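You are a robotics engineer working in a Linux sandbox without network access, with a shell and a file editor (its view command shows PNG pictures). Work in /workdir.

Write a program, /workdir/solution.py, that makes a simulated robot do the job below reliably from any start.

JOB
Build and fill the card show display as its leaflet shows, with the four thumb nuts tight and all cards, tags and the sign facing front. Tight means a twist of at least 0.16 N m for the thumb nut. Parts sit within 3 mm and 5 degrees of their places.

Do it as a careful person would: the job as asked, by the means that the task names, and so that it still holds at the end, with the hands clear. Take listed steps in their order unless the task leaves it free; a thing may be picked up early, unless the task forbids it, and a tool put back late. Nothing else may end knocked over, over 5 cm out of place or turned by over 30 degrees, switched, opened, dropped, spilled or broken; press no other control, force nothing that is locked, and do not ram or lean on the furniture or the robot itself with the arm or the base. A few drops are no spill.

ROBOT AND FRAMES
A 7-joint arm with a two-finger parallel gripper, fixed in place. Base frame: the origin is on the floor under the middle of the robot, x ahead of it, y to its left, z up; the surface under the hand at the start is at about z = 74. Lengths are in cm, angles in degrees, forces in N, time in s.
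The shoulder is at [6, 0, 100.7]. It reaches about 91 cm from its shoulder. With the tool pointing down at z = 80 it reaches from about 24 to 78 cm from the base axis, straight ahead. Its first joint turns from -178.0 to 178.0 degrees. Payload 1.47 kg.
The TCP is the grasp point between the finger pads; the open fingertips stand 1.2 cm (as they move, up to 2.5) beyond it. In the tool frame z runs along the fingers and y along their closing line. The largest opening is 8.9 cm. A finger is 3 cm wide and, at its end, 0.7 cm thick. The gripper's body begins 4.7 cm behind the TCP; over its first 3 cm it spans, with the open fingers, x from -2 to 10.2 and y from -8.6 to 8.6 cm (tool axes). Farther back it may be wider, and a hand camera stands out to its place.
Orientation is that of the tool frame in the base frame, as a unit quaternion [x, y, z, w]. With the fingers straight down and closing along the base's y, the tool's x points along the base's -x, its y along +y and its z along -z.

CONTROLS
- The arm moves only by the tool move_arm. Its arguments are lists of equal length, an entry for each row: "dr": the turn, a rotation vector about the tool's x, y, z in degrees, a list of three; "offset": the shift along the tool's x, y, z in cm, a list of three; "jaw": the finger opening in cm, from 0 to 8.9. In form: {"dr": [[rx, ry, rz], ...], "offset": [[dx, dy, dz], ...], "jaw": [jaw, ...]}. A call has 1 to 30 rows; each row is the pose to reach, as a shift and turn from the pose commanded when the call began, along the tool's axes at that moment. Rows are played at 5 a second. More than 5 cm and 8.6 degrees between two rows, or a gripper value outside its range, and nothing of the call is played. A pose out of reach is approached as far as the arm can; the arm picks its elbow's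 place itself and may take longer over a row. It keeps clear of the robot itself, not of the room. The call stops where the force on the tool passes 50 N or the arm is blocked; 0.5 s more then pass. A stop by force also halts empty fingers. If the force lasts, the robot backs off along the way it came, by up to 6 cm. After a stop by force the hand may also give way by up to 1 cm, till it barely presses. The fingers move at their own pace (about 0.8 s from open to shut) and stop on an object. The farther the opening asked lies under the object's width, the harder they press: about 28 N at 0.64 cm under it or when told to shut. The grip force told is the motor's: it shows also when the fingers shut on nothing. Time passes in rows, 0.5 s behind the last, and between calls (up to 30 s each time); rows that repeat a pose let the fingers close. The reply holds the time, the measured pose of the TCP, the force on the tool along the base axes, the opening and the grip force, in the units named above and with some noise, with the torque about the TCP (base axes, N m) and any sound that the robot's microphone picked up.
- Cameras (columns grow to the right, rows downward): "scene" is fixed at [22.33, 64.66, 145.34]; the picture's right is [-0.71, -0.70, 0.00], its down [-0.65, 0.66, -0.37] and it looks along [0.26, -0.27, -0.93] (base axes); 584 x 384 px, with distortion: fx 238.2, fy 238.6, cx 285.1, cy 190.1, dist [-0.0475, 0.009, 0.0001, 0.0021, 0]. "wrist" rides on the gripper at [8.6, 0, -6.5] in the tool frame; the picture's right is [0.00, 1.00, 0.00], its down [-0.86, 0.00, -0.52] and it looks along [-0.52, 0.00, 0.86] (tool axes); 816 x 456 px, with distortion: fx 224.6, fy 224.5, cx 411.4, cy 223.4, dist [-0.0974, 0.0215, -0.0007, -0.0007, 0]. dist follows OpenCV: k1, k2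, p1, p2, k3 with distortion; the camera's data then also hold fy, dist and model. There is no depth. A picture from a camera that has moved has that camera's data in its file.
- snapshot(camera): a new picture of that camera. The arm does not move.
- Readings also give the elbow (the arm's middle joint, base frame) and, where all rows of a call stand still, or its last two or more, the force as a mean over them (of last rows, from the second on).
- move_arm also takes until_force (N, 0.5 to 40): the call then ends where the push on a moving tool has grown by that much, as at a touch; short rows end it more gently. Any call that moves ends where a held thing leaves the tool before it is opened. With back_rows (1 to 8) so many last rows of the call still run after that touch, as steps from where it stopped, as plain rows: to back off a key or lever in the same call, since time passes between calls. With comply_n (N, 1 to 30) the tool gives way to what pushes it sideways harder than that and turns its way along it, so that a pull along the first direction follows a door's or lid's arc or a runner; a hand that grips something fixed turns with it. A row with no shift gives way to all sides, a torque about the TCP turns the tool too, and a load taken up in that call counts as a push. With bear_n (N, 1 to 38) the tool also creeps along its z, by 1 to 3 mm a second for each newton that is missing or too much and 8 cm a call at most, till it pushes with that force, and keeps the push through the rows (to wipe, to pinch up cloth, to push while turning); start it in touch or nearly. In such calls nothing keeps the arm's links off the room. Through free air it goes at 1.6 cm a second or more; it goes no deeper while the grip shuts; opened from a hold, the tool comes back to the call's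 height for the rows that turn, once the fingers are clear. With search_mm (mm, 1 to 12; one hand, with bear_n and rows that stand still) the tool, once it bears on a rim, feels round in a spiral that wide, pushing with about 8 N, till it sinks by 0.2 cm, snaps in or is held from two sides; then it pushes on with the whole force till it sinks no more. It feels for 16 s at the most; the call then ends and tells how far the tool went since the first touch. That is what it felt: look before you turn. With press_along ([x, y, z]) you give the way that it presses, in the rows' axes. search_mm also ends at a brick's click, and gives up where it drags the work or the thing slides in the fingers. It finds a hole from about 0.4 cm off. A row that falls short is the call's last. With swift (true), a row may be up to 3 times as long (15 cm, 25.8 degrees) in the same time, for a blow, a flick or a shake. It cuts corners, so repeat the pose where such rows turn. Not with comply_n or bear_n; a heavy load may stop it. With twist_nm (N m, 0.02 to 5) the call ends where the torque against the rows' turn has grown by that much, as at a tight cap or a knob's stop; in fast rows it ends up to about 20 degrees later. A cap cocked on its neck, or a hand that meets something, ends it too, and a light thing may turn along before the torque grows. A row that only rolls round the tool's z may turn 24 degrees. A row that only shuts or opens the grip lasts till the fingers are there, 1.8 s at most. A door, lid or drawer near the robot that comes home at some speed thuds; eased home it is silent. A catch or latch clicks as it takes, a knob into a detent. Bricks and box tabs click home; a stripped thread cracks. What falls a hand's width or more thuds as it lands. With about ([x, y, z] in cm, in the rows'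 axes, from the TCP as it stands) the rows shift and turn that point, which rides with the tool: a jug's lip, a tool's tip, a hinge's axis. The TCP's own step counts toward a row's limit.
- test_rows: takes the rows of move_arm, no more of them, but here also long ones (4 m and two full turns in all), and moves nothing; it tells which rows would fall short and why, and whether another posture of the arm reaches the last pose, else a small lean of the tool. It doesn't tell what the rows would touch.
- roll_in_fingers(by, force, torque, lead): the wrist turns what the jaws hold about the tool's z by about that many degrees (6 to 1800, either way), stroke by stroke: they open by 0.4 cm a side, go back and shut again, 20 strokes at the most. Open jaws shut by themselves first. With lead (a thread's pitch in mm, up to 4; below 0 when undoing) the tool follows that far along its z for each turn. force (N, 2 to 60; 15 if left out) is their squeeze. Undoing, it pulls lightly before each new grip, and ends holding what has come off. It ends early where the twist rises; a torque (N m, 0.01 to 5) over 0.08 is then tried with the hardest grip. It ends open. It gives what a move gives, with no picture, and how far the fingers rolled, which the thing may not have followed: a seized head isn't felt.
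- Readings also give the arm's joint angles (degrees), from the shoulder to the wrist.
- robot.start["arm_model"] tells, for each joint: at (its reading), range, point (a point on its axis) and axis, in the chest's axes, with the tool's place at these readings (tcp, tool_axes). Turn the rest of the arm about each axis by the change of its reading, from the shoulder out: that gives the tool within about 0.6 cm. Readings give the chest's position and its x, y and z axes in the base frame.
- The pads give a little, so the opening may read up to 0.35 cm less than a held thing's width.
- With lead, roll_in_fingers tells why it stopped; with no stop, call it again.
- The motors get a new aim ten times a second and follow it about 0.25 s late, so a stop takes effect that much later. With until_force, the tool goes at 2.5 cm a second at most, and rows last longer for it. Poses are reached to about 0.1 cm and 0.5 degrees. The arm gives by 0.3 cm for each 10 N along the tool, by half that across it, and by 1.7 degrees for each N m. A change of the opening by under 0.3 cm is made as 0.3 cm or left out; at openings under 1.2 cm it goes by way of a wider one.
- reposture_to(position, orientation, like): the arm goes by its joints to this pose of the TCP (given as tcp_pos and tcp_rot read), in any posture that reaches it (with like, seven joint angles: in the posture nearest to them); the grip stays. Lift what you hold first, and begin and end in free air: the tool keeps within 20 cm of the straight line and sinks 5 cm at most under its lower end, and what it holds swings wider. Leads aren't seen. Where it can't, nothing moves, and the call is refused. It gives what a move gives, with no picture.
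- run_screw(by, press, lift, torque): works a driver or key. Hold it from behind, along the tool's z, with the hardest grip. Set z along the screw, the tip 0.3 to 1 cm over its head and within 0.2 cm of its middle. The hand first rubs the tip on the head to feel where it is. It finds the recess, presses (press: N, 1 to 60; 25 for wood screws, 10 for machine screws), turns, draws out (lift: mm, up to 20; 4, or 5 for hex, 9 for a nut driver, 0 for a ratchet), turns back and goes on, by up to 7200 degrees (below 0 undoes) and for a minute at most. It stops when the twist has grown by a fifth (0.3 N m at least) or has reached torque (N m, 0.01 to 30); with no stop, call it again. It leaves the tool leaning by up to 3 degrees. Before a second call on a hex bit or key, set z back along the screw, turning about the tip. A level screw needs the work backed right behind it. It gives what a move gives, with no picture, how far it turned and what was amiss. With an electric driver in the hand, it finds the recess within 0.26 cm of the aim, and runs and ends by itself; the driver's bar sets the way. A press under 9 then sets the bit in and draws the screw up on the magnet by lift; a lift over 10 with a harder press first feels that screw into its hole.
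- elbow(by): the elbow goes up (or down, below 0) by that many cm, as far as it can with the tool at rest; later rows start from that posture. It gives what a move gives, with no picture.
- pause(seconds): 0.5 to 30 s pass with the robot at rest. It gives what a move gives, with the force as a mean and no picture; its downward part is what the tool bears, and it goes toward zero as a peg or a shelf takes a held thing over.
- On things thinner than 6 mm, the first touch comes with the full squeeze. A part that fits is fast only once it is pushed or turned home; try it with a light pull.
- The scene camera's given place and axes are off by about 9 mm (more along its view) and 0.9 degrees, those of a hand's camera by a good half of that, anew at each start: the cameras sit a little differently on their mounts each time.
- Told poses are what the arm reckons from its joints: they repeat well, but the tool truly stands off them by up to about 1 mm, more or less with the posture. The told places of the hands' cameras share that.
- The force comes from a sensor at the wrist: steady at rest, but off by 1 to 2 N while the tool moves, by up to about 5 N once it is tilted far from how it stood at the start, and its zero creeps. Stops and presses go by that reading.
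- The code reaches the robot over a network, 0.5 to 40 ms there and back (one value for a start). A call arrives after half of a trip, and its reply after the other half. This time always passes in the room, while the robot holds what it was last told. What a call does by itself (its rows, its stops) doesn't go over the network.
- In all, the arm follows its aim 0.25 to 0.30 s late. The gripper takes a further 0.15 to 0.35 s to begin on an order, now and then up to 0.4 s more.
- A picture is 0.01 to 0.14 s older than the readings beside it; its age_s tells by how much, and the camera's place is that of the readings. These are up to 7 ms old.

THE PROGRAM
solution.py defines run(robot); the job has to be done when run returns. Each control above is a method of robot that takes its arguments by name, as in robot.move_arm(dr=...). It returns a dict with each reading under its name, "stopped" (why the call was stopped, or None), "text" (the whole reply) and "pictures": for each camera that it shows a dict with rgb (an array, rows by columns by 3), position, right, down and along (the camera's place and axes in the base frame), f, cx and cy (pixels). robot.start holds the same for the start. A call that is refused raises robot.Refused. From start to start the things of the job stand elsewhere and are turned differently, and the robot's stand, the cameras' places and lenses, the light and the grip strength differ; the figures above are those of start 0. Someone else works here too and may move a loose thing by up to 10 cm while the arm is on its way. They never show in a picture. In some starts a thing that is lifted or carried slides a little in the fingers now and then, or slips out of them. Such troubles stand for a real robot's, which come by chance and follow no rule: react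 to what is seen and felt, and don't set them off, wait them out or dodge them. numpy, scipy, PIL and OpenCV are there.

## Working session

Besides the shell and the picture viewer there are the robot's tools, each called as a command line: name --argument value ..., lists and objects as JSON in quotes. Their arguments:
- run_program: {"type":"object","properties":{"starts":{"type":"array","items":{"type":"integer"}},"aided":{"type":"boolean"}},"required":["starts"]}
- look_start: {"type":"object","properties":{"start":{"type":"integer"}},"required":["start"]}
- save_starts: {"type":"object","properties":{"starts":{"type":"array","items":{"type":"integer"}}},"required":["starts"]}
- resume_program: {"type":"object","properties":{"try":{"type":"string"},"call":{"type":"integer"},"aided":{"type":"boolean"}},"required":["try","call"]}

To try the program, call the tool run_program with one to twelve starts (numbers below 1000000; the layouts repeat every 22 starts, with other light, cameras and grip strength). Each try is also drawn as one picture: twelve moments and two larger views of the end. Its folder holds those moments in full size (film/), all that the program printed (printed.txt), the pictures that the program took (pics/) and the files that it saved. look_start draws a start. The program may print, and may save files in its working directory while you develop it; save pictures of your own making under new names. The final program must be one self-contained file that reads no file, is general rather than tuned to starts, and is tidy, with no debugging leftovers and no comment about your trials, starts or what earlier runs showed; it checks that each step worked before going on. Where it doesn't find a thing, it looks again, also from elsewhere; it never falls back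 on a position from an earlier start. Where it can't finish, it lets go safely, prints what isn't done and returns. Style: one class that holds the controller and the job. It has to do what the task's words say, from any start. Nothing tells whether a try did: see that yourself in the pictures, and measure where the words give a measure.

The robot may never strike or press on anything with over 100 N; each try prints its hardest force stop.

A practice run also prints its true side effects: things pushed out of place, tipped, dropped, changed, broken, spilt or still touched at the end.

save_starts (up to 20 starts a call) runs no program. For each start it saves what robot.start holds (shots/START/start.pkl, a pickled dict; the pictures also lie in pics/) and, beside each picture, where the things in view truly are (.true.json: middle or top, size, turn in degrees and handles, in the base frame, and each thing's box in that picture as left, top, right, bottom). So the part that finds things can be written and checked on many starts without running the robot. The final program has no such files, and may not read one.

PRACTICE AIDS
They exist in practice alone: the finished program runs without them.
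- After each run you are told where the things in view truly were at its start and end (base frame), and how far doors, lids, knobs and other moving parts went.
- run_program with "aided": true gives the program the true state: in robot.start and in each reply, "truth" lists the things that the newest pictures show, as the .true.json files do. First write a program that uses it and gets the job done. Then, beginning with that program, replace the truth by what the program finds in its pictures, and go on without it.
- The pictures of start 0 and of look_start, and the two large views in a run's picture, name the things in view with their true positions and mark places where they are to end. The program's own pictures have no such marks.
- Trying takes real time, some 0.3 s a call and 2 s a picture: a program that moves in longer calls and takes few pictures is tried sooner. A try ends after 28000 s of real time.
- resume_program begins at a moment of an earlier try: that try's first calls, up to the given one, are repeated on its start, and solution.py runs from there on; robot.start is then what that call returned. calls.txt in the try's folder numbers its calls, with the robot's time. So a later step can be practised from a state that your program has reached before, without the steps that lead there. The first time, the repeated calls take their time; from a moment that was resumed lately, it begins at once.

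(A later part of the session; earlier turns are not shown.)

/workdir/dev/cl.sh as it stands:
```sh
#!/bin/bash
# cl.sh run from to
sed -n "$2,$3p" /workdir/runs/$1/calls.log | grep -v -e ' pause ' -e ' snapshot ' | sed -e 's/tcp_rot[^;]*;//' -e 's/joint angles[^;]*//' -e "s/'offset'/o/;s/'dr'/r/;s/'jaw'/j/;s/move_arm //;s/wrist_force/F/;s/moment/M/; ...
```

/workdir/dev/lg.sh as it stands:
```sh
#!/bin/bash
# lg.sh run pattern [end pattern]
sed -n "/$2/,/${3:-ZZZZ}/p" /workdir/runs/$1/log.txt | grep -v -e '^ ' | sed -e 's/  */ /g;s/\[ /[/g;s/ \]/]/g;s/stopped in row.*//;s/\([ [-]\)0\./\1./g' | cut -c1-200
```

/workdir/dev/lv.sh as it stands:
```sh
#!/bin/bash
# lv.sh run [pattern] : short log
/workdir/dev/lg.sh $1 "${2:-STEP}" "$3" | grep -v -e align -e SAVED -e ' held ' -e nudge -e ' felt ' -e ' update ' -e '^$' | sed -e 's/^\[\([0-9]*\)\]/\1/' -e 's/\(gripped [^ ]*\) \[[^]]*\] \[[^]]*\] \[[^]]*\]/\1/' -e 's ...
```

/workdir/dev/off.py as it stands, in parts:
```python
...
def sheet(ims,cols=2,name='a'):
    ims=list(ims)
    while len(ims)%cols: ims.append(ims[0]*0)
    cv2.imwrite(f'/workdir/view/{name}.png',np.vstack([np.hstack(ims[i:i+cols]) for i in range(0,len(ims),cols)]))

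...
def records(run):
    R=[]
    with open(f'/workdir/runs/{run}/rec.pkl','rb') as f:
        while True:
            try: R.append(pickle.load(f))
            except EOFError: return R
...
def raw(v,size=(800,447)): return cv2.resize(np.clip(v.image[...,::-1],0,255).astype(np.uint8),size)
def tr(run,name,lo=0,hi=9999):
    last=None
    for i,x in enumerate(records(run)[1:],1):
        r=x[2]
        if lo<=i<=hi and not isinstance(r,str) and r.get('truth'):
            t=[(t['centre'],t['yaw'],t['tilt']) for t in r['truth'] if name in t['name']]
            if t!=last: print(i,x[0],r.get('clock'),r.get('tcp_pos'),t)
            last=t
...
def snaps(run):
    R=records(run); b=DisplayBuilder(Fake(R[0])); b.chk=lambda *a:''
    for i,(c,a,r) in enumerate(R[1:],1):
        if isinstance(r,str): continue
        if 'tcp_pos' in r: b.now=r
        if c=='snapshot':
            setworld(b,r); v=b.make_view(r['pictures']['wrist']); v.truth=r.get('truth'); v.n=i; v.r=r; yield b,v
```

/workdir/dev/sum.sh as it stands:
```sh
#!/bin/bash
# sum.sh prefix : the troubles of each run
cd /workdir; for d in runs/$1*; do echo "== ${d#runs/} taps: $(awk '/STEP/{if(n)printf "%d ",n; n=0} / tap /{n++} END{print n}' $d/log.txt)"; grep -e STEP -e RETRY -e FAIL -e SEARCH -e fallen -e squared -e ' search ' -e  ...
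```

```bash
cd /workdir; dev/cl.sh 028_start121 314 326 250; cat > /tmp/a.py <<'E'
import sys; sys.path.insert(0,'/workdir/dev')
from off import *
tr('028_start121','plinth',300,330)
tr('028_start121','stepped',300,330)
E
python3 /tmp/a.py | cut -c1-200
```

```text
314 follow {o: (4, [0.07, -0.0, -0.53]), r: (4, [-0.0, 0.0, -0.0]), j: (4, 0.0), 'comply_n': 2.0} | t: 510.1 ; p: [45.17, -1.9, 85.12] ;  F: [0.3, -0.1, -1.0] ; M: [0.02, 0.04, 0.0] ; w: 2.79 ; ff: 27.7 ; 
315 follow {o: (2, [0.43, -0.16, 0.06]), r: (2, [-0.19, 0.01, -0.2]), j: (2, 0.0)} | t: 511.0 ; p: [45.33, -2.33, 85.16] ;  F: [0.4, 0.4, -1.0] ; M: [0.02, 0.05, 0.01] ; w: 2.79 ; ff: 27.8 ; 
316 follow {o: (2, [0.01, 0.01, 0.02]), r: (2, [-0.07, 0.04, -0.07]), j: (2, 0.0)} | t: 511.9 ; p: [45.32, -2.33, 85.15] ;  F: [0.5, 0.5, -1.0] ; M: [0.01, 0.05, 0.01] ; w: 2.79 ; ff: 28.1 ; 
317 follow {o: (2, [0.01, 0.0, 0.01]), r: (2, [-0.07, 0.04, -0.07]), j: (2, 0.0)} | t: 512.9 ; p: [45.26, -2.37, 85.14] ;  F: [0.4, 1.5, -1.0] ; M: [0.07, 0.04, 0.02] ; w: 2.79 ; ff: 27.8 ; 
318 follow {o: (19, [-0.12, -0.0, 0.89]), r: (19, [-0.0, -0.0, -0.0]), j: (19, 0.0), 'until_force': 4.5} | t: 517.1 ; p: [45.29, -2.29, 84.44] ;  F: [0.1, 1.3, 0.0] ; M: [0.13, 0.06, 0.01] ; w: 2.79 ; ff: 27.6 ; ; stopped in row 19: the force on the 
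319 follow {o: (30, [-0.38, -0.0, 2.95]), r: (30, [0.0, -0.0, 0.0]), j: (30, 0.0), 'until_force': 6.5, 'comply_n': 2.0} | t: 519.2 ; p: [45.36, -2.32, 84.07] ;  F: [0.8, -0.4, -1.0] ; M: [0.14, 0.01, 0.05] ; w: 2.79 ; ff: 28.4 ; ; stopped in row 9: t
320 follow {o: (7, [0.12, -0.0, -1.05]), r: (7, [0.0, -0.0, 0.0]), j: (7, 0.0), 'comply_n': 2.0} | t: 521.2 ; p: [45.37, -2.39, 84.76] ;  F: [0.6, -2.0, -7.7] ; M: [0.24, 0.05, 0.03] ; w: 2.79 ; ff: 28.1 ; 
321 follow {o: (6, [0.44, -0.0, -3.98]), r: (6, [0.0, 0.0, -0.0]), j: (6, 0.0)} | t: 522.9 ; p: [45.33, -2.35, 88.9] ;  F: [0.2, -0.4, -10.6] ; M: [0.01, 0.13, 0.0] ; w: 2.79 ; ff: 28.2 ; 
322 follow {o: (24, [0.62, 0.13, -3.92]), r: (24, [17.69, 0.56, -144.5]), j: (24, 0.0)} | t: 528.3 ; p: [45.31, -2.54, 93.21] ;  F: [0.4, 0.1, -1.3] ; M: [-0.02, 0.07, 0.01] ; w: 2.79 ; ff: 28.4 ; 
323 follow {o: (6, [-0.16, -0.06, 0.42]), r: (6, [4.76, 0.16, -34.48]), j: (6, 0.0)} | t: 530.0 ; p: [45.19, -2.59, 92.73] ;  F: [0.2, -0.2, -1.1] ; M: [0.02, 0.05, 0.01] ; w: 2.79 ; ff: 27.9 ; 
326 follow {o: (25, [-2.9, 0.46, -3.55]), r: (25, [-22.79, 0.82, 147.66]), j: (25, 0.0)} | t: 536.7 ; p: [45.79, -5.9, 95.55] ;  F: [0.0, -0.1, -1.2] ; M: [0.0, 0.01, 0.0] ; w: 2.79 ; ff: 28.2 ; 
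300 move_arm 485.2 [45.13, -2.11, 85.14] [([44.1, -2.2, 75.1], -88.0, 0)]
320 move_arm 521.2 [45.37, -2.39, 84.76] [([44.1, -2.1, 75.2], -88.0, 0)]
321 move_arm 522.9 [45.33, -2.35, 88.9] [([45.6, -2.0, 78.4], -94.0, 3)]
322 move_arm 528.3 [45.31, -2.54, 93.21] [([42.2, 2.4, 75.6], 17.0, 3)]
323 move_arm 530.0 [45.19, -2.59, 92.73] [([42.2, 2.3, 75.6], 17.0, 3)]
300 move_arm 485.2 [45.13, -2.11, 85.14] [([48.8, -15.0, 80.2], -87.0, 2), ([48.3, 10.1, 81.6], -89.0, 0)]
301 move_arm 486.1 [45.17, -2.11, 85.13] [([48.8, -15.0, 80.2], -88.0, 2), ([48.3, 10.1, 81.6], -89.0, 0)]
302 move_arm 490.7 [45.17, -2.16, 84.39] [([48.8, -15.1, 80.2], -88.0, 3), ([48.3, 10.1, 81.6], -89.0, 0)]
303 move_arm 492.1 [45.2, -2.21, 84.34] [([48.8, -15.1, 80.2], -88.0, 4), ([48.3, 10.1, 81.6], -89.0, 0)]
304 move_arm 493.6 [45.17, -2.2, 85.17] [([48.8, -15.0, 80.2], -88.0, 3), ([48.3, 10.1, 81.6], -89.0, 0)]
305 move_arm 494.6 [45.47, -1.83, 85.13] [([48.9, -14.8, 80.3], -88.0, 1), ([48.3, 10.1, 81.6], -89.0, 0)]
306 move_arm 498.1 [45.53, -1.88, 84.63] [([48.9, -14.9, 80.2], -88.0, 1), ([48.3, 10.1, 81.6], -89.0, 0)]
308 move_arm 500.7 [45.45, -1.9, 85.09] [([48.9, -14.8, 80.2], -88.0, 0), ([48.3, 10.1, 81.6], -89.0, 0)]
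309 move_arm 501.6 [45.06, -1.88, 85.15] [([48.8, -14.8, 80.2], -88.0, 0), ([48.3, 10.1, 81.6], -89.0, 0)]
311 move_arm 503.5 [45.1, -1.87, 85.13] [([48.7, -14.8, 80.2], -88.0, 0), ([48.3, 10.1, 81.6], -89.0, 0)]
312 move_arm 507.2 [45.11, -1.95, 84.58] [([48.8, -14.9, 80.2], -88.0, 1), ([48.3, 10.1, 81.6], -89.0, 0)]
314 move_arm 510.1 [45.17, -1.9, 85.12] [([48.8, -14.8, 80.2], -87.0, 0), ([48.3, 10.1, 81.6], -89.0, 0)]
315 move_arm 511.0 [45.33, -2.33, 85.16] [([48.8, -15.1, 80.2], -88.0, 4), ([48.3, 10.1, 81.6], -89.0, 0)]
317 move_arm 512.9 [45.26, -2.37, 85.14] [([48.8, -15.2, 80.2], -88.0, 4), ([48.3, 10.1, 81.6], -89.0, 0)]
318 move_arm 517.1 [45.29, -2.29, 84.44] [([48.8, -15.2, 80.2], -88.0, 4), ([48.3, 10.2, 81.6], -89.0, 1)]
319 move_arm 519.2 [45.36, -2.32, 84.07] [([48.8, -15.2, 80.2], -88.0, 5), ([48.3, 10.2, 81.6], -89.0, 1)]
320 move_arm 521.2 [45.37, -2.39, 84.76] [([48.9, -15.2, 80.4], -88.0, 7), ([48.3, 10.3, 81.6], -89.0, 0)]
321 move_arm 522.9 [45.33, -2.35, 88.9] [([48.8, -15.6, 84.5], -94.0, 7), ([51.2, 10.1, 84.2], -95.0, 3)]
322 move_arm 528.3 [45.31, -2.54, 93.21] [([57.2, 8.2, 80.8], 10.0, 49), ([54.5, 20.9, 76.1], -85.0, 74)]
323 move_arm 530.0 [45.19, -2.59, 92.73] [([62.6, 8.7, 74.6], 63.0, 90), ([54.5, 20.9, 76.1], -85.0, 74)]
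```

```bash
cd /workdir; for s in 128 129; do echo == $s; dev/lv.sh 028_start$s "STEP lower rail" | grep -v ' tap ' | head -60 | cut -c1-170; done
```

```text
== 128
315 STEP lower rail
315 pick None [. . 2.93] [.03 .21 .98] 2.8 4.4
326 gripped 2.79 [-16.6 34.3 -27.1 105.7 30.4 56.5 -52.3]
328 lifted 2.79 T:0.1 .0 -.0 tilt 14 !!
330 RETRY it slipped out of the fingers []
331 LOST rail [47.83 -30.44 76.08]
349 loose rail [.99 .99 .99 .74 .67 .57 .31 .22]
349 likeliest .85/0.43/0 .85/0.42/0 .66/0.53/0 .66/0.36/3 .64/0.34/4
375 likeliest .96/0.50/0 .96/0.49/0 .94/0.48/0 .92/0.47/0 .89/0.46/0
403 loose rail [.97 .96 .93 .88 .87 .86 .34 .33]
403 likeliest 1.62/0.88/1 1.62/0.87/1 1.20/0.56/4 1.15/0.62/2 1.14/0.63/5
433 likeliest 1.78/0.95/0 1.77/0.96/0 1.77/0.96/0 1.32/0.69/0 1.24/0.64/0
433 found .955 0 T:-.1 .1 -.0 tilt 0
433 pick None [. . 2.93] [-. -. 1.] 2.8 4.4
447 gripped 2.79 [-44.1 46.3 -12.1 83.7 11.3 51.2 27.9]
449 lifted 2.79 T:-.1 .0 .0 tilt 2
451 RETRY it slipped out of the fingers []
452 LOST rail [44.14 -51.1 76.08]
467 loose rail [.33 .31 .26 .26 .25 .23 .22 .2]
467 likeliest .82/0.32/3 .78/0.34/9 .78/0.30/0 .77/0.32/2 .76/0.28/3
493 likeliest .79/0.35/7 .74/0.33/7 .74/0.33/3 .71/0.32/2 .71/0.27/14
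521 loose rail [.94 .93 .89 .77 .62 .62 .61 .58]
521 likeliest 1.02/0.48/1 1.00/0.51/4 .95/0.47/3 .94/0.42/6 .94/0.45/5
549 likeliest .68/0.32/6 .67/0.51/5 .64/0.31/2 .63/0.24/13 .63/0.30/1
549 RETRY it can't be found []
556 LOST rail [44.14 -51.1 76.08]
573 loose rail [.31 .31 .28 .28 .24 .22 .17 .16]
573 likeliest .85/0.35/6 .81/0.36/4 .80/0.31/0 .78/0.31/0 .76/0.33/1
600 likeliest .73/0.34/4 .71/0.31/4 .70/0.31/2 .69/0.30/1 .68/0.30/5
628 loose rail [.96 .95 .95 .95 .93 .72 .66 .59]
628 likeliest 1.01/0.50/1 .99/0.48/4 .99/0.50/1 .92/0.43/4 .87/0.37/10
657 likeliest .70/0.31/6 .67/0.26/10 .66/0.29/4 .66/0.31/4 .66/0.30/5
657 RETRY it can't be found []
664 LOST rail [44.14 -51.1 76.08]
682 loose rail [.33 .28 .28 .27 .25 .25 .2 .2]
682 likeliest .84/0.34/0 .83/0.36/1 .79/0.33/3 .79/0.31/4 .78/0.32/3
708 likeliest .74/0.36/0 .71/0.33/5 .70/0.31/8 .68/0.28/8 .67/0.31/4
736 loose rail [.99 .97 .96 .96 .96 .7 .67 .55]
736 likeliest 1.09/0.54/1 1.08/0.54/1 1.07/0.55/1 .96/0.48/6 .96/0.45/3
765 likeliest .92/0.76/3 .75/0.36/6 .74/0.37/5 .69/0.31/5 .68/0.35/6
765 found .763 3 T:-2.6 -1.0 .4 tilt 0 !!
765 plan 42 6:0.1+18 w2.8 l0 0:0.1+18 w2.8 l0 .222
765 pick None [1.5 . 4.38] [-. . 1.] 2.8 3.7
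786 gripped 2.79 [-82.9 30. 58.9 127. -38.9 43.4 3.3]
789 lifted 2.79 T:-.0 .0 .0 tilt 0
795 watch .905 1.0 [-.04 -. .02 .02 . .04] T:-.0 -.0 .1 tilt 0
806 LOST rail [57.23 -24.61 76.08]
821 loose rail [.89 .89 .68 .64 .64 .63 .31 .28]
821 likeliest 1.70/0.89/1 1.68/0.89/1 1.68/0.89/1 1.67/0.89/1 1.67/0.89/1
844 likeliest 1.73/0.96/0 1.73/0.96/0 1.73/0.96/0 1.72/0.96/0 1.71/0.96/0
844 found .961 0 T:0.0 -.0 .1 tilt 0
853 pick None [. . 2.93] [. . 1.] 2.8 4.4
863 gripped 2.79 [-26.6 33.6 . 102.9 4.5 45.1 -27.9]
865 lifted 2.79 T:-.0 .0 -.0 tilt 3 !!
874 watch .782 1.0 [. -.01 .07 .05 -.16 -.04] T:-.0 .0 -.0 tilt 1
886 home [.08 -.02 -. .16 -.22 .15]
892 stance lower rail .912 -.001 T:-.0 -.0 -.0 tilt 0
892 STEP lower left nut
892 pick None [. . 2.74] [. . 1.] 2.5 4.1
902 gripped 2.41 [-15.1 11.1 2.2 139.8 -.7 29.3 2.9]
== 129
175 STEP lower rail
175 pick None [. . 2.93] [. -.03 1.] 2.8 4.4
186 gripped 2.81 [-33.3 50.7 -27.7 80.6 27.3 56.7 -51.3]
188 lifted 2.81 T:-.0 .0 -.0 tilt 1
191 RETRY it slipped out of the fingers []
192 LOST rail [46.27 -46.81 76.1]
209 loose rail [.93 .91 .61 .27 .2 .2 .19 .05]
209 likeliest .86/0.44/5 .71/0.30/3 .70/0.61/1 .69/0.32/3 .69/0.32/6
234 likeliest .69/0.34/1 .65/0.33/2 .59/0.30/5 .58/0.27/3 .58/0.50/0
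264 loose rail [.94 .94 .93 .75 .68 .63 .4 .23]
264 likeliest .97/0.48/1 .95/0.46/0 .93/0.47/4 .91/0.43/4 .88/0.43/1
291 likeliest .64/0.37/0 .62/0.35/2 .62/0.55/0 .56/0.19/12 .55/0.18/12
291 RETRY it can't be found []
297 LOST rail [46.27 -46.81 76.1]
313 loose rail [.92 .66 .47 .31 .27 .23 .21 .05]
313 likeliest .88/0.47/5 .79/0.42/5 .74/0.42/4 .72/0.63/1 .67/0.29/3
336 likeliest .66/0.34/2 .62/0.26/13 .59/0.52/0 .59/0.26/10 .57/0.28/3
366 loose rail [.95 .95 .94 .7 .64 .48 .44 .26]
366 likeliest .95/0.48/1 .89/0.41/1 .81/0.37/2 .80/0.37/19 .78/0.70/0
393 likeliest .66/0.59/0 .65/0.35/1 .55/0.20/16 .53/0.24/4 .53/0.17/14
393 found .59 0 T:2.5 -.3 .1 tilt 0 !!
393 plan 1200 6:0.9+23 w2.8 l0 1:1.9+23 w2.8 l0 5.096
393 pick None [-15.4 . 3.04] [. . 1.] 2.8 3.7
409 RETRY it isn't where it was []
411 LOST rail [42.58 -35.18 76.1]
424 loose rail [.91 .91 .91 .57 .54 .52 .49 .23]
424 likeliest .83/0.42/4 .81/0.45/3 .77/0.32/12 .70/0.31/13 .65/0.56/0
448 likeliest .69/0.62/0 .64/0.33/2 .61/0.31/15 .58/0.27/4 .57/0.27/5
448 found .62 0 T:2.9 -.1 -.0 tilt 0 !!
448 plan 1216 6:0.9+23 w2.8 l14 2:0.9+23 w2.8 l14 5.038
448 pick None [-14.71 . 3.35] [-.25 .01 .97] 2.8 3.7
469 RETRY it isn't where it was []
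471 LOST rail [42.25 -35.37 76.1]
484 loose rail [.91 .91 .91 .91 .57 .57 .49 .23]
484 likeliest .75/0.42/3 .69/0.34/4 .68/0.31/10 .65/0.57/0 .65/0.57/0
508 likeliest .58/0.26/6 .55/0.27/3 .55/0.24/3 .54/0.26/2 .52/0.21/5
537 loose rail [.96 .96 .95 .77 .74 .51 .35 .29]
537 likeliest 1.07/0.55/4 1.06/0.55/5 1.06/0.54/5 1.04/0.54/5 .97/0.47/5
564 likeliest .63/0.30/2 .51/0.22/4 .49/0.22/4 .49/0.23/4 .49/0.22/4
564 RETRY it can't be found []
571 LOST rail [42.25 -35.37 76.1]
591 loose rail [.9 .89 .89 .59 .58 .57 .27 .24]
591 likeliest .72/0.36/3 .71/0.63/0 .69/0.33/4 .65/0.57/0 .63/0.28/7
614 likeliest .62/0.56/0 .56/0.21/15 .55/0.19/11 .53/0.18/11 .53/0.18/12
614 found .561 0 T:2.9 -.2 .0 tilt 0 !!
614 plan 1086 6:1.0+23 w2.8 l0 1:1.9+23 w2.8 l0 4.939
614 pick None [-15.4 . 2.78] [.01 -.01 1.] 2.8 3.7
630 RETRY it isn't where it was []
632 LOST rail [42.21 -35.2 76.1]
646 loose rail [.91 .91 .91 .9 .59 .57 .53 .23]
646 likeliest .81/0.41/3 .79/0.44/2 .72/0.39/9 .72/0.41/4 .68/0.33/4
669 likeliest .64/0.34/2 .63/0.56/0 .62/0.32/0 .60/0.27/5 .59/0.28/4
699 loose rail [.96 .96 .95 .7 .56 .48 .4 .29]
699 likeliest 1.11/0.57/4 1.08/0.56/4 1.08/0.57/4 1.08/0.55/4 1.08/0.56/4
726 likeliest .65/0.31/16 .62/0.30/0 .62/0.29/2 .61/0.30/1 .57/0.26/4
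726 RETRY it can't be found []
732 LOST rail [42.21 -35.2 76.1]
752 loose rail [.92 .92 .92 .88 .59 .5 .32 .26]
752 likeliest .72/0.34/11 .70/0.39/4 .66/0.34/4 .65/0.56/0 .64/0.29/2
775 likeliest .65/0.58/0 .63/0.29/1 .57/0.26/3 .52/0.23/2 .52/0.16/8
```

```bash
cd /workdir; cat > /tmp/a.py <<'E'
import sys; sys.path.insert(0,'/workdir/dev')
from off import *
ims=[]
for run,t0,t1 in (('028_start128',452,500),('028_start129',192,240)):
    n=0
    for b,v in snaps(run):
        if t0<v.r.get('clock',b.now['clock'])<t1:
            print(run,v.n,[(t['centre'],t['yaw'],t['tilt'],t['size']) for t in v.truth if 'rail' in t['name']])
            if n<4: ims.append(raw(v,(640,358)))
            n+=1
sheet(ims)
E
python3 /tmp/a.py | cut -c1-250
```

```text
028_start128 229 [([46.7, -19.7, 76.0], -1.0, 0, [28.4, 2.8, 2.2]), ([46.4, -51.1, 75.4], 88.0, 90, [28.4, 2.8, 2.2])]
028_start128 232 [([46.7, -19.7, 76.0], -1.0, 0, [28.4, 2.8, 2.2]), ([46.4, -51.1, 75.4], 88.0, 90, [28.4, 2.8, 2.2])]
028_start128 235 [([46.7, -19.7, 76.0], -1.0, 0, [28.4, 2.8, 2.2]), ([46.4, -51.1, 75.4], 88.0, 90, [28.4, 2.8, 2.2])]
028_start128 239 [([46.7, -19.7, 76.0], -1.0, 0, [28.4, 2.8, 2.2]), ([46.4, -51.1, 75.4], 88.0, 90, [28.4, 2.8, 2.2])]
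028_start128 242 [([46.7, -19.7, 76.0], -1.0, 0, [28.4, 2.8, 2.2]), ([46.4, -51.1, 75.4], 88.0, 90, [28.4, 2.8, 2.2])]
028_start128 245 [([46.7, -19.7, 76.0], -1.0, 0, [28.4, 2.8, 2.2]), ([46.4, -51.1, 75.4], 88.0, 90, [28.4, 2.8, 2.2])]
028_start129 104 [([45.1, -35.4, 76.0], 1.0, 0, [28.4, 2.8, 2.2]), ([45.4, -49.8, 75.4], 171.0, 90, [28.4, 2.8, 2.2])]
028_start129 107 [([45.1, -35.4, 76.0], 1.0, 0, [28.4, 2.8, 2.2]), ([45.4, -49.8, 75.4], 171.0, 90, [28.4, 2.8, 2.2])]
028_start129 110 [([45.1, -35.4, 76.0], 1.0, 0, [28.4, 2.8, 2.2]), ([45.4, -49.8, 75.4], 171.0, 90, [28.4, 2.8, 2.2])]
028_start129 114 [([45.1, -35.4, 76.0], 1.0, 0, [28.4, 2.8, 2.2]), ([45.4, -49.8, 75.4], 171.0, 90, [28.4, 2.8, 2.2])]
028_start129 117 [([45.1, -35.4, 76.0], 1.0, 0, [28.4, 2.8, 2.2]), ([45.4, -49.8, 75.4], 171.0, 90, [28.4, 2.8, 2.2])]
028_start129 120 [([45.1, -35.4, 76.0], 1.0, 0, [28.4, 2.8, 2.2]), ([45.4, -49.8, 75.4], 171.0, 90, [28.4, 2.8, 2.2])]
```

View /workdir/view/a.png

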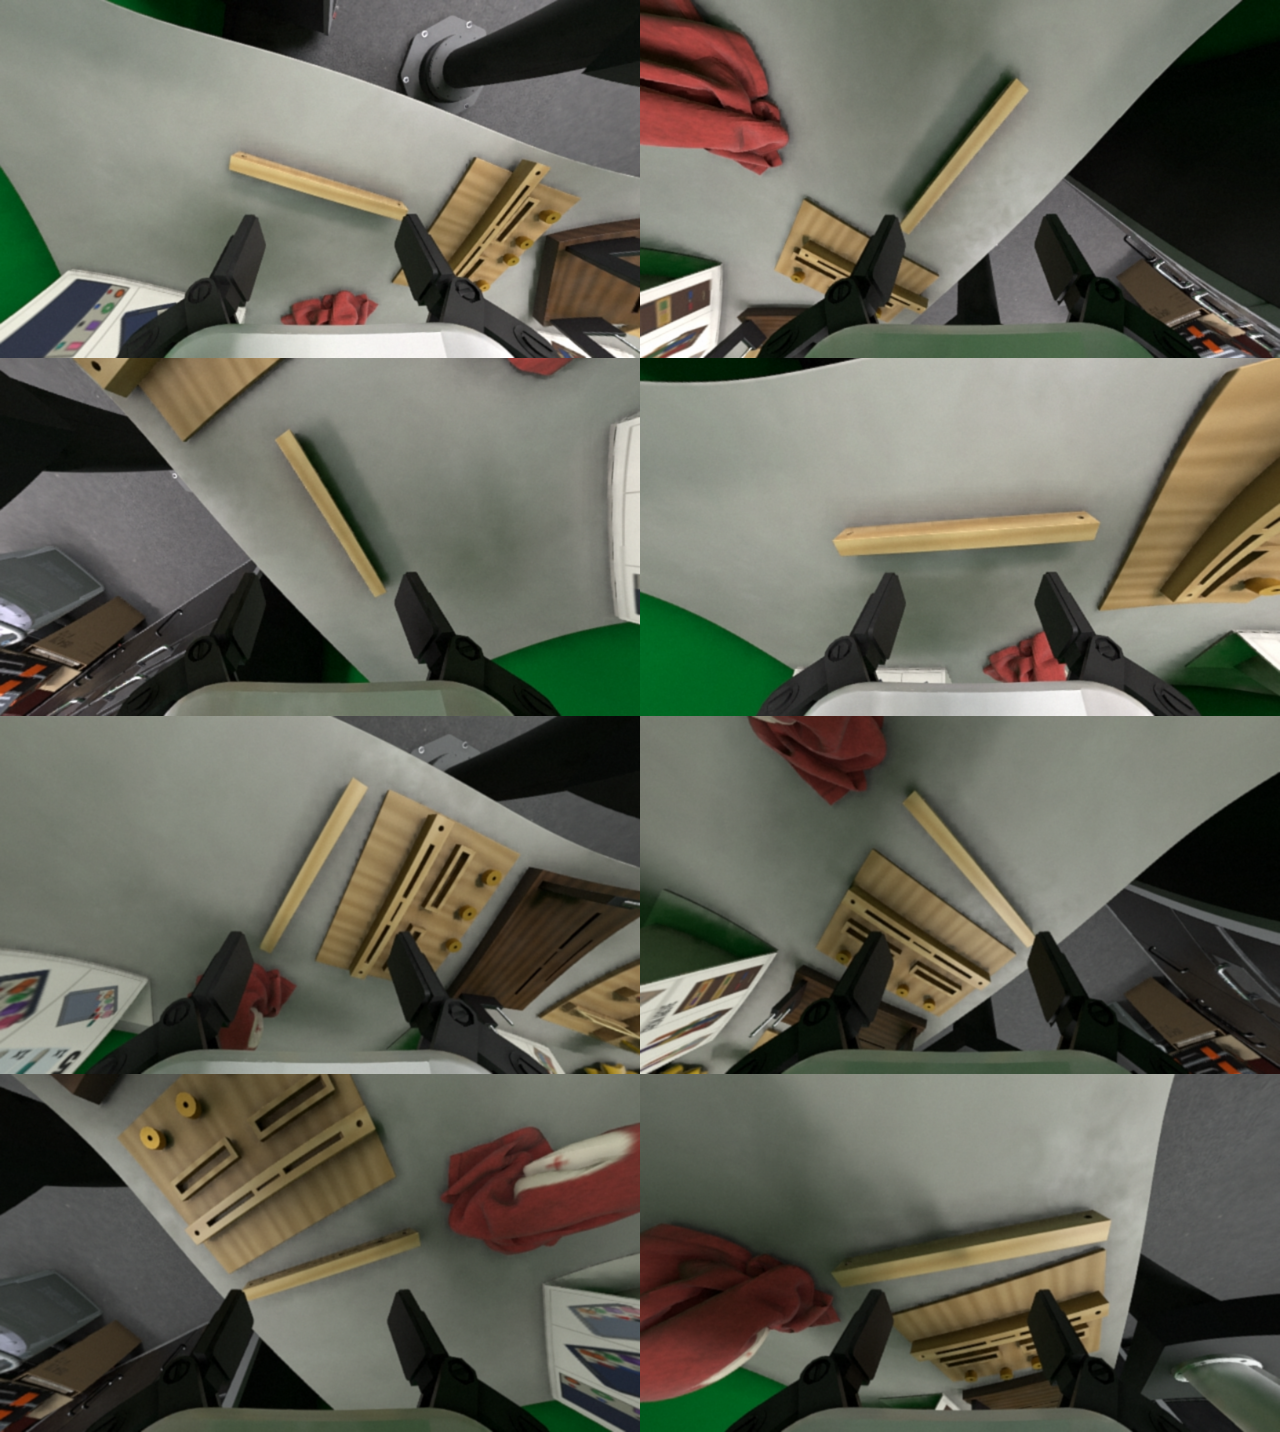

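```bash
cd /workdir; cat > /tmp/a.py <<'E'
import sys; sys.path.insert(0,'/workdir/dev')
from off import *
import re
for run in ('028_start128','028_start129','028_start130'):
    R=records(run)
    for i,x in enumerate(R[1:],1):
        r=x[2]
        if isinstance(r,str) or 'tcp_pos' not in r: continue
        if r['held'] and r['held'][0]=='rail' and (r['gripper_width']<1.4 or 'left the tool' in (r['stopped'] or '')):
            for j in range(i-2,i+3):
                q=R[j][2]
                if 'tcp_pos' in q: print(run,j,R[j][0],len(R[j][1].get('dr',[])),q['clock'],q['tcp_pos'],q['gripper_width'],(q['stopped'] or '')[:40],[(t['centre'],t['yaw'],t['tilt']) for t in q.get('truth') or [] if 'rail' in t['name']], q.get('sound'))
            print()
E
python3 /tmp/a.py | cut -c1-250
```

```text
028_start128 172 move_arm 2 326.1 [47.73, -31.2, 77.66] 2.79  [([46.7, -19.9, 76.0], 0.0, 0), ([47.7, -30.8, 75.8], -8.0, 14)] None
028_start128 173 move_arm 8 328.3 [47.74, -31.12, 78.94] 2.79  [([46.7, -19.9, 76.0], 0.0, 0), ([47.7, -30.7, 77.1], -8.0, 14)] None
028_start128 174 move_arm 25 329.9 [47.79, -31.12, 91.81] 0.0 stopped in row 6: the held thing left th [([46.7, -19.7, 76.0], -1.0, 0), ([44.9, -50.0, 75.2], 88.0, 1)] None
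028_start128 175 move_arm 5 331.4 [47.77, -31.11, 95.86] 0.0  [([46.7, -19.7, 76.0], -1.0, 0), ([44.0, -51.0, 75.1], 92.0, 0)] None
028_start128 176 move_arm 26 337.2 [46.1, -31.6, 92.48] 8.87  [([46.7, -19.7, 76.0], -1.0, 0), ([44.0, -51.0, 75.1], 92.0, 0)] None

028_start128 223 move_arm 2 447.1 [44.06, -50.89, 76.97] 2.79  [([46.7, -19.7, 76.0], -1.0, 0), ([44.0, -51.0, 75.1], 92.0, 0)] None
028_start128 224 move_arm 8 449.2 [44.11, -50.92, 78.26] 2.79  [([46.7, -19.7, 76.0], -1.0, 0), ([44.1, -51.1, 76.4], 92.0, 2)] None
028_start128 225 move_arm 30 450.6 [44.13, -50.94, 89.33] 0.0 stopped in row 5: the held thing left th [([46.7, -19.7, 76.0], -1.0, 0), ([46.4, -51.1, 75.4], 88.0, 90)] None
028_start128 226 move_arm 5 452.2 [44.1, -50.92, 93.34] 0.0  [([46.7, -19.7, 76.0], -1.0, 0), ([46.4, -51.1, 75.4], 88.0, 90)] None
028_start128 227 move_arm 14 455.7 [42.2, -51.7, 92.46] 8.87  [([46.7, -19.7, 76.0], -1.0, 0), ([46.4, -51.1, 75.4], 88.0, 90)] None

028_start129 98 move_arm 2 186.3 [44.61, -50.61, 76.85] 2.81  [([45.1, -35.4, 76.0], 1.0, 0), ([44.6, -50.6, 75.1], 163.0, 1)] None
028_start129 99 move_arm 8 188.5 [44.58, -50.63, 78.19] 2.81  [([45.1, -35.4, 76.0], 1.0, 0), ([44.6, -50.6, 76.4], 163.0, 1)] None
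028_start129 100 move_arm 27 190.8 [46.27, -46.89, 92.53] 0.0 stopped in row 9: the held thing left th [([45.1, -35.4, 76.0], 1.0, 0), ([45.4, -49.8, 75.4], 171.0, 90)] None
028_start129 101 move_arm 5 192.3 [46.26, -46.91, 96.55] 0.0  [([45.1, -35.4, 76.0], 1.0, 0), ([45.4, -49.8, 75.4], 171.0, 90)] None
028_start129 102 move_arm 26 198.1 [44.5, -47.57, 92.45] 8.89  [([45.1, -35.4, 76.0], 1.0, 0), ([45.4, -49.8, 75.4], 171.0, 90)] None

028_start130 105 move_arm 2 199.4 [65.06, 15.04, 77.82] 2.79  [([65.1, 15.1, 76.0], -142.0, 0), ([68.4, 10.1, 76.0], 45.0, 0)] None
028_start130 106 move_arm 8 201.6 [65.08, 15.03, 79.11] 2.79  [([65.1, 15.1, 77.3], -142.0, 0), ([68.4, 10.1, 76.0], 45.0, 0)] None
028_start130 107 move_arm 22 204.3 [60.8, 21.94, 92.64] 0.0 stopped in row 10: the held thing left t [([66.4, 14.6, 76.0], -126.0, 0), ([68.5, 9.9, 76.0], 46.0, 0)] None
028_start130 108 move_arm 5 205.9 [60.79, 21.88, 96.68] 0.0  [([66.4, 14.6, 76.0], -126.0, 0), ([68.5, 9.9, 76.0], 46.0, 0)] None
028_start130 109 move_arm 23 211.1 [60.84, 19.89, 92.45] 8.84  [([66.4, 14.6, 76.0], -126.0, 0), ([68.5, 9.9, 76.0], 46.0, 0)] None
```

```bash
cd /workdir; dev/lg.sh 028_start131 "STEP upper right nut" "STEP white" | grep -v -e align -e SAVED -e ' tap ' -e 'loose nut' | cut -c1-170 | head -48; dev/lg.sh 028_start132 "STEP upper left nut" "STEP upper right" | grep -v -e align -e SAVED -e ' tap ' -e 'loose nut' -e likeliest | cut -c1-170 | head -40
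```

```text
[1045] STEP upper right nut
[1045] pick None [. . 2.74] [-. . 1.] 2.5 4.1
[1051] update nut .825 .763 [-.06 -.05 -. -. .01 -.]
[1055] gripped 2.43 [.11 .29 .17] [-.02 -.01 -.01] [.01 .01 -.01 . . .18] [16.2 9.9 -1.1 141.5 .4 28.6 -.1]
[1058] lifted 2.43 [.2 . -.4] [.03 -.01 -.02] T:-.1 -.0 .1 tilt 0
[1063] RETRY TOSSED [('thumb nut', [49.5, 9.5, 76.1], 22.0, 90)]
[1064] LOST nut [47.08 11.06 75.76]
[1081] likeliest 1.15/0.62/89 .88/0.34/48 .86/0.33/48 .85/0.32/0 .84/0.31/49
[1108] likeliest 1.34/0.75/89 1.33/0.74/89 1.32/0.74/89 1.03/0.50/88 1.00/0.48/89
[1108] found .752 89 T:-.1 -.1 .0 tilt 90 !!
[1108] plan 499 64:0.5+21 w2.5 l0 56:0.2+21 w2.5 l0 56:4.8+18 w2.5 l60 38:2.1+18 w2.5 l-29 .019
[1108] pick None [. 2.93 2.06] [.01 . 1.] 2.5 3.4
[1117] update nut .787 .732 [.01 -.02 -.07 -.06 .18 .]
[1121] gripped .0 [-1.87 .34 6.74] [.13 .1 .03] [.05 .13 -.58 -.19 .26 -.17] [-7.3 13.2 18.2 132.8 -7.7 34.6 -95.6]
[1125] RETRY the fingers missed it [('thumb nut', [49.8, 9.7, 76.1], 23.0, 90)]
[1127] LOST nut [49.3 10.35 75.76]
[1147] likeliest 1.11/0.57/89 1.10/0.56/89 .88/0.37/43 .86/0.35/47 .85/0.34/50
[1174] likeliest 1.31/0.72/89 1.29/0.70/89 1.08/0.51/90 1.01/0.51/90 1.01/0.50/90
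[1174] found .72 90 T:-.1 -.1 .1 tilt 90 !!
[1174] plan 148 64:0.5+21 w2.5 l0 44:0.7+21 w2.5 l0 44:3.0+18 w2.5 l-29 33:4.7+18 w2.5 l59 .017
[1174] pick None [. 2.93 .7] [-. -. 1.] 2.5 3.4
[1183] update nut .789 .69 [-.02 -.02 -.13 -.09 -.14 .]
[1188] gripped .0 [-1.93 .57 7.46] [.04 .13 -.02] [.09 .2 -.62 -.38 -.15 -.07] [-32.3 18. 44.9 132.1 -21.6 36.5 -84.8]
[1191] RETRY the fingers missed it [('thumb nut', [50.0, 10.1, 76.1], 24.0, 90)]
[1193] LOST nut [49.51 10.63 75.76]
[1212] likeliest 1.18/0.64/89 1.18/0.64/89 .84/0.34/45 .83/0.34/47 .82/0.31/49
[1239] likeliest 1.33/0.71/89 1.32/0.70/89 1.32/0.70/89 1.30/0.68/89 1.06/0.53/89
[1239] found .712 89 T:-.2 -.1 -.0 tilt 90 !!
[1249] plan 178 64:0.5+21 w2.5 l0 41:0.4+21 w2.5 l0 41:4.7+17 w2.5 l59 38:2.2+17 w2.5 l-29 .019
[1249] pick None [. 2.93 .7] [. -. 1.] 2.5 3.4
[1259] update nut .908 .857 [-. -.02 -.1 -.09 -.25 -.]
[1266] gripped .0 [-2.13 -.2 7.84] [-.04 .06 -.03] [-.01 .12 -.67 -.45 .28 -.13] [16.4 13.1 -3.3 132.1 1.6 34.5 -102.3]
[1270] RETRY the fingers missed it [('thumb nut', [50.3, 10.3, 76.1], 26.0, 90)]
[1271] LOST nut [49.79 10.93 75.76]
[1291] likeliest 1.14/0.61/89 1.14/0.61/89 .86/0.36/50 .84/0.33/54 .82/0.34/44
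[1317] likeliest 1.33/0.74/89 1.33/0.74/89 1.06/0.53/89 .89/0.38/47 .86/0.33/3
[1317] found .743 89 T:-.1 -.1 .0 tilt 90 !!
[1317] plan 402 64:0.8+19 w2.5 l15 42:0.6+19 w2.5 l15 42:2.5+18 w2.5 l-29 33:4.7+18 w2.5 l59 .019
[1317] pick None [. 2.46 -.65] [-.26 -. .97] 2.5 3.4
[1334] update nut .7 .694 [.02 -. -.02 .08 -.31 -.]
[1341] ground -.303 [-.7 .8 2.6] [.04 -.07 .01]
[1343] gripped 2.31 [.22 .33 .22] [-.04 . -.02] [-.02 -.04 -.02 .15 -.21 .1] [8.5 15.3 10.7 132.5 -31.9 34.5 109.6]
[1346] lifted 2.31 [.1 .2 -.3] [-.01 -.01 -.03] T:-.2 .2 -.5 tilt 90 !!
[1352] held T:-.1 .1 -.5 tilt 90 !!
[1364] LOST nut [62.51 10.65 75.76]
[1380] likeliest 1.17/0.58/88 1.16/0.57/88 1.14/0.56/88 .93/0.42/90 .88/0.38/49
[1398] likeliest 1.29/0.73/90 1.28/0.72/89 1.26/0.70/89 1.25/0.69/89 .83/0.37/85
[1398] found .725 89 T:-.1 -.0 -.0 tilt 90 !!
[762] STEP upper left nut
[762] pick None [. . 2.74] [. . 1.] 2.5 4.1
[768] update nut .818 .811 [.05 .04 -.01 -. . -.]
[772] gripped 2.42 [.16 -.07 .54] [.07 .03 -.01] [-.03 -.03 -.07 -.03 .12 .09] [13.2 22.9 9.7 121.9 -6.4 35.7 -2.5]
[775] lifted 2.42 [.2 . -.2] [.02 .03 -.01] T:-.0 .0 .0 tilt 1
[780] RETRY TOSSED [('thumb nut', [54.5, 17.3, 76.1], -44.0, 90)]
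[782] LOST nut [53.53 20.26 75.76]
[823] found .823 89 T:-.1 -.1 -.0 tilt 90 !!
[831] pick None [. . 2.74] [-. -. 1.] 2.5 4.1
[838] update nut .761 .8 [.03 . -.01 -. -. .]
[843] gripped 2.48 [.43 .19 .68] [-.02 .05 -.01] [-.02 -.04 -.04 .11 -.05 -.08] [23.6 32. 3.5 106.4 -2.7 41.6 73.6]
[845] lifted 2.48 [.5 .1 .] [. .08 -.01] T:-1.7 -8.0 -.8 tilt 90 !!
[857] held T:-1.4 38.5 -12.0 tilt 90 !!
[857] update upper rail .782 .8 [-. .02 . -.01 -.09 .03]
[865] rim -.029 T:-1.4 37.9 -10.7 tilt 90 !!
[865] felt T:-1.4 37.9 -10.7 tilt 90 !!
[872] home [-. -.06 .57 -.14 .02 .09] [.3 .4 1.6] [.05 . -.03]
[944] roll ['', 'fingers rolled: 1160.0', 'strokes: 7'] [.09 .07 2.9 102.57 -147.91 -1.08]
[1006] roll ['', 'fingers rolled: 900.0', 'strokes: 6'] [.03 .04 2.65 -101.24 148.27 1.26]
[1031] roll ['', 'fingers rolled: 122.0', 'strokes: 3', 'stopped: the twist at the wrist rose to the torque asked for'] [.02 . 2.6 -178.42 19.03 -.]
[1033] tight True [-.4 .4 .3] [.03 .03 -.3]
[1040] stance upper left nut .932 .008 T:11.3 -36.8 -9.2 tilt 90 !!
[1040] STEP upper right nut
```

```bash
cd /workdir; for s in 123 124 125; do echo == $s; grep -B3 -A0 "RETRY it isn't where" runs/028_start$s/log.txt | grep -v SAVED | sed -e 's/  */ /g;s/\[ /[/g;s/ \]/]/g;s/\([ [-]\)0\./\1./g' | cut -c1-170; done; for s in 122 130 131; do echo == $s; dev/sum.sh 028_start$s 30 | tail -n +2 | cut -c1-200; done
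```

```text
== 123
[302] pick None [. . 2.74] [. -. 1.] 2.5 4.1
[307] update nut .045 .0 [-.38 .67 -. -. -. -.]
[307] RETRY it isn't where it was []
== 124
[249] pick None [. . 2.93] [-. -.02 1.] 2.8 4.4
[255] update rail .823 1.0 [-.11 .91 .05 3. .01 -1.64]
[255] RETRY it isn't where it was []
--
[878] pick None [. . 2.74] [-. . 1.] 2.5 4.1
[885] update nut .818 .784 [-.65 .81 -.01 -. -.01 -.]
[885] RETRY it isn't where it was []
== 125
[306] pick None [. . 2.74] [-. -. 1.] 2.5 4.1
[313] update nut .031 .0 [-.24 .6 . -. . -.]
[313] RETRY it isn't where it was []
--
[1205] pick None [. .39 3.47] [-.23 . .97] 2.5 3.4
[1214] update nut .394 .562 [.02 .02 -.02 -.05 .18 .16]
[1214] RETRY it isn't where it was []
--
[1247] pick None [. 2.1 2.85] [-.2 . .98] 2.5 3.4
[1265] update nut .468 .533 [.03 .02 -.03 -.02 .16 .15]
[1265] RETRY it isn't where it was []
== 122
orange card: [2225] RETRY TOSSED [('orange card slab', [-8.5, 59.6, 75.6], -51.0, 124)]
orange card: [2289] RETRY the fingers missed it [('orange card slab', [-26.7, 37.0, .3], -125.0, 90)]
orange card: [2332] RETRY it can't be grasped where it is [('orange card slab', [-26.7, 37.0, .3], -125.0, 90)]
orange card: [2341] RETRY it can't be grasped where it is [('orange card slab', [-26.7, 37.0, .3], -125.0, 90)]
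orange card: [2345] RETRY it can't be grasped where it is [('orange card slab', [-26.7, 37.0, .3], -125.0, 90)]
orange card: [2350] RETRY it can't be grasped where it is [('orange card slab', [-26.7, 37.0, .3], -125.0, 90)]
orange card: [2354] RETRY it can't be grasped where it is [('orange card slab', [-26.7, 37.0, .3], -125.0, 90)]
orange card: [2359] RETRY it can't be grasped where it is [('orange card slab', [-26.7, 37.0, .3], -125.0, 90)]
orange card: [2359] FAIL 
orange card: raise RuntimeError("it can't be grasped where it is")
orange card: RuntimeError: it can't be grasped where it is
 for i,st in enumerate(STEPS): b.toss=T.get(i); b.do(st); b.save(st[0].replace(' ','_')): raise RuntimeError(f"at the {step[0]}, {trouble}") from trouble
 for i,st in enumerate(STEPS): b.toss=T.get(i); b.do(st); b.save(st[0].replace(' ','_')): RuntimeError: at the orange card, it can't be grasped where it is
== 130
lower rail: [204] RETRY it slipped out of the fingers []
green card: [1733] RETRY TOSSED [('green card slab', [15.4, 63.3, 77.9], -46.0, 81)]
green card: [1770] RETRY it can't be grasped where it is [('green card slab', [15.4, 63.3, 77.9], -46.0, 81)]
green card: [1779] RETRY it can't be grasped where it is [('green card slab', [15.4, 63.3, 77.9], -46.0, 81)]
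green card: [1785] RETRY it can't be grasped where it is [('green card slab', [15.4, 63.3, 77.9], -46.0, 81)]
green card: [1792] RETRY it can't be grasped where it is [('green card slab', [15.4, 63.3, 77.9], -46.0, 81)]
green card: [1798] RETRY it can't be grasped where it is [('green card slab', [15.4, 63.3, 77.9], -46.0, 81)]
green card: [1804] RETRY it can't be grasped where it is [('green card slab', [15.4, 63.3, 77.9], -46.0, 81)]
green card: [1810] RETRY it can't be grasped where it is [('green card slab', [15.4, 63.3, 77.9], -46.0, 81)]
green card: [1810] FAIL 
green card: raise RuntimeError("it can't be grasped where it is")
green card: RuntimeError: it can't be grasped where it is
 for i,st in enumerate(STEPS): b.toss=T.get(i); b.do(st); b.save(st[0].replace(' ','_')): raise RuntimeError(f"at the {step[0]}, {trouble}") from trouble
 for i,st in enumerate(STEPS): b.toss=T.get(i); b.do(st); b.save(st[0].replace(' ','_')): RuntimeError: at the green card, it can't be grasped where it is
== 131
right side: [193] RETRY TOSSED []
right side: [252] RETRY it slipped out of the fingers [('stepped side', [53.1, 9.6, 81.0], -39.0, 10)]
upper right nut: [1063] RETRY TOSSED [('thumb nut', [49.5, 9.5, 76.1], 22.0, 90)]
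upper right nut: [1125] RETRY the fingers missed it [('thumb nut', [49.8, 9.7, 76.1], 23.0, 90)]
upper right nut: [1191] RETRY the fingers missed it [('thumb nut', [50.0, 10.1, 76.1], 24.0, 90)]
upper right nut: [1270] RETRY the fingers missed it [('thumb nut', [50.3, 10.3, 76.1], 26.0, 90)]
teal tag: [1928] RETRY it slipped out of the fingers []
blue card: [2248] RETRY TOSSED [('blue card slab', [-3.8, 47.1, 79.7], -44.0, 62)]
blue card: [2342] RETRY it can't be found [('blue card slab', [-90.5, 80.0, .3], 70.0, 90)]
blue card: [2438] RETRY it can't be found [('blue card slab', [-90.5, 80.0, .3], 70.0, 90)]
blue card: [2537] RETRY it can't be found [('blue card slab', [-90.5, 80.0, .3], 70.0, 90)]
blue card: [2629] RETRY it can't be found [('blue card slab', [-90.5, 80.0, .3], 70.0, 90)]
blue card: [2673] RETRY the arm doesn't reach its goal [('blue card slab', [-90.5, 80.0, .3], 70.0, 90)]
blue card: [2764] RETRY it can't be found [('blue card slab', [-90.5, 80.0, .3], 70.0, 90)]
blue card: [2866] RETRY it can't be found [('blue card slab', [-90.5, 80.0, .3], 70.0, 90)]
blue card: [2866] FAIL 
blue card: raise RuntimeError("it can't be found")
blue card: RuntimeError: it can't be found
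 for i,st in enumerate(STEPS): b.toss=T.get(i); b.do(st); b.save(st[0].replace(' ','_')): raise RuntimeError(f"at the {step[0]}, {trouble}") from trouble
 for i,st in enumerate(STEPS): b.toss=T.get(i); b.do(st); b.save(st[0].replace(' ','_')): RuntimeError: at the blue card, it can't be found
```

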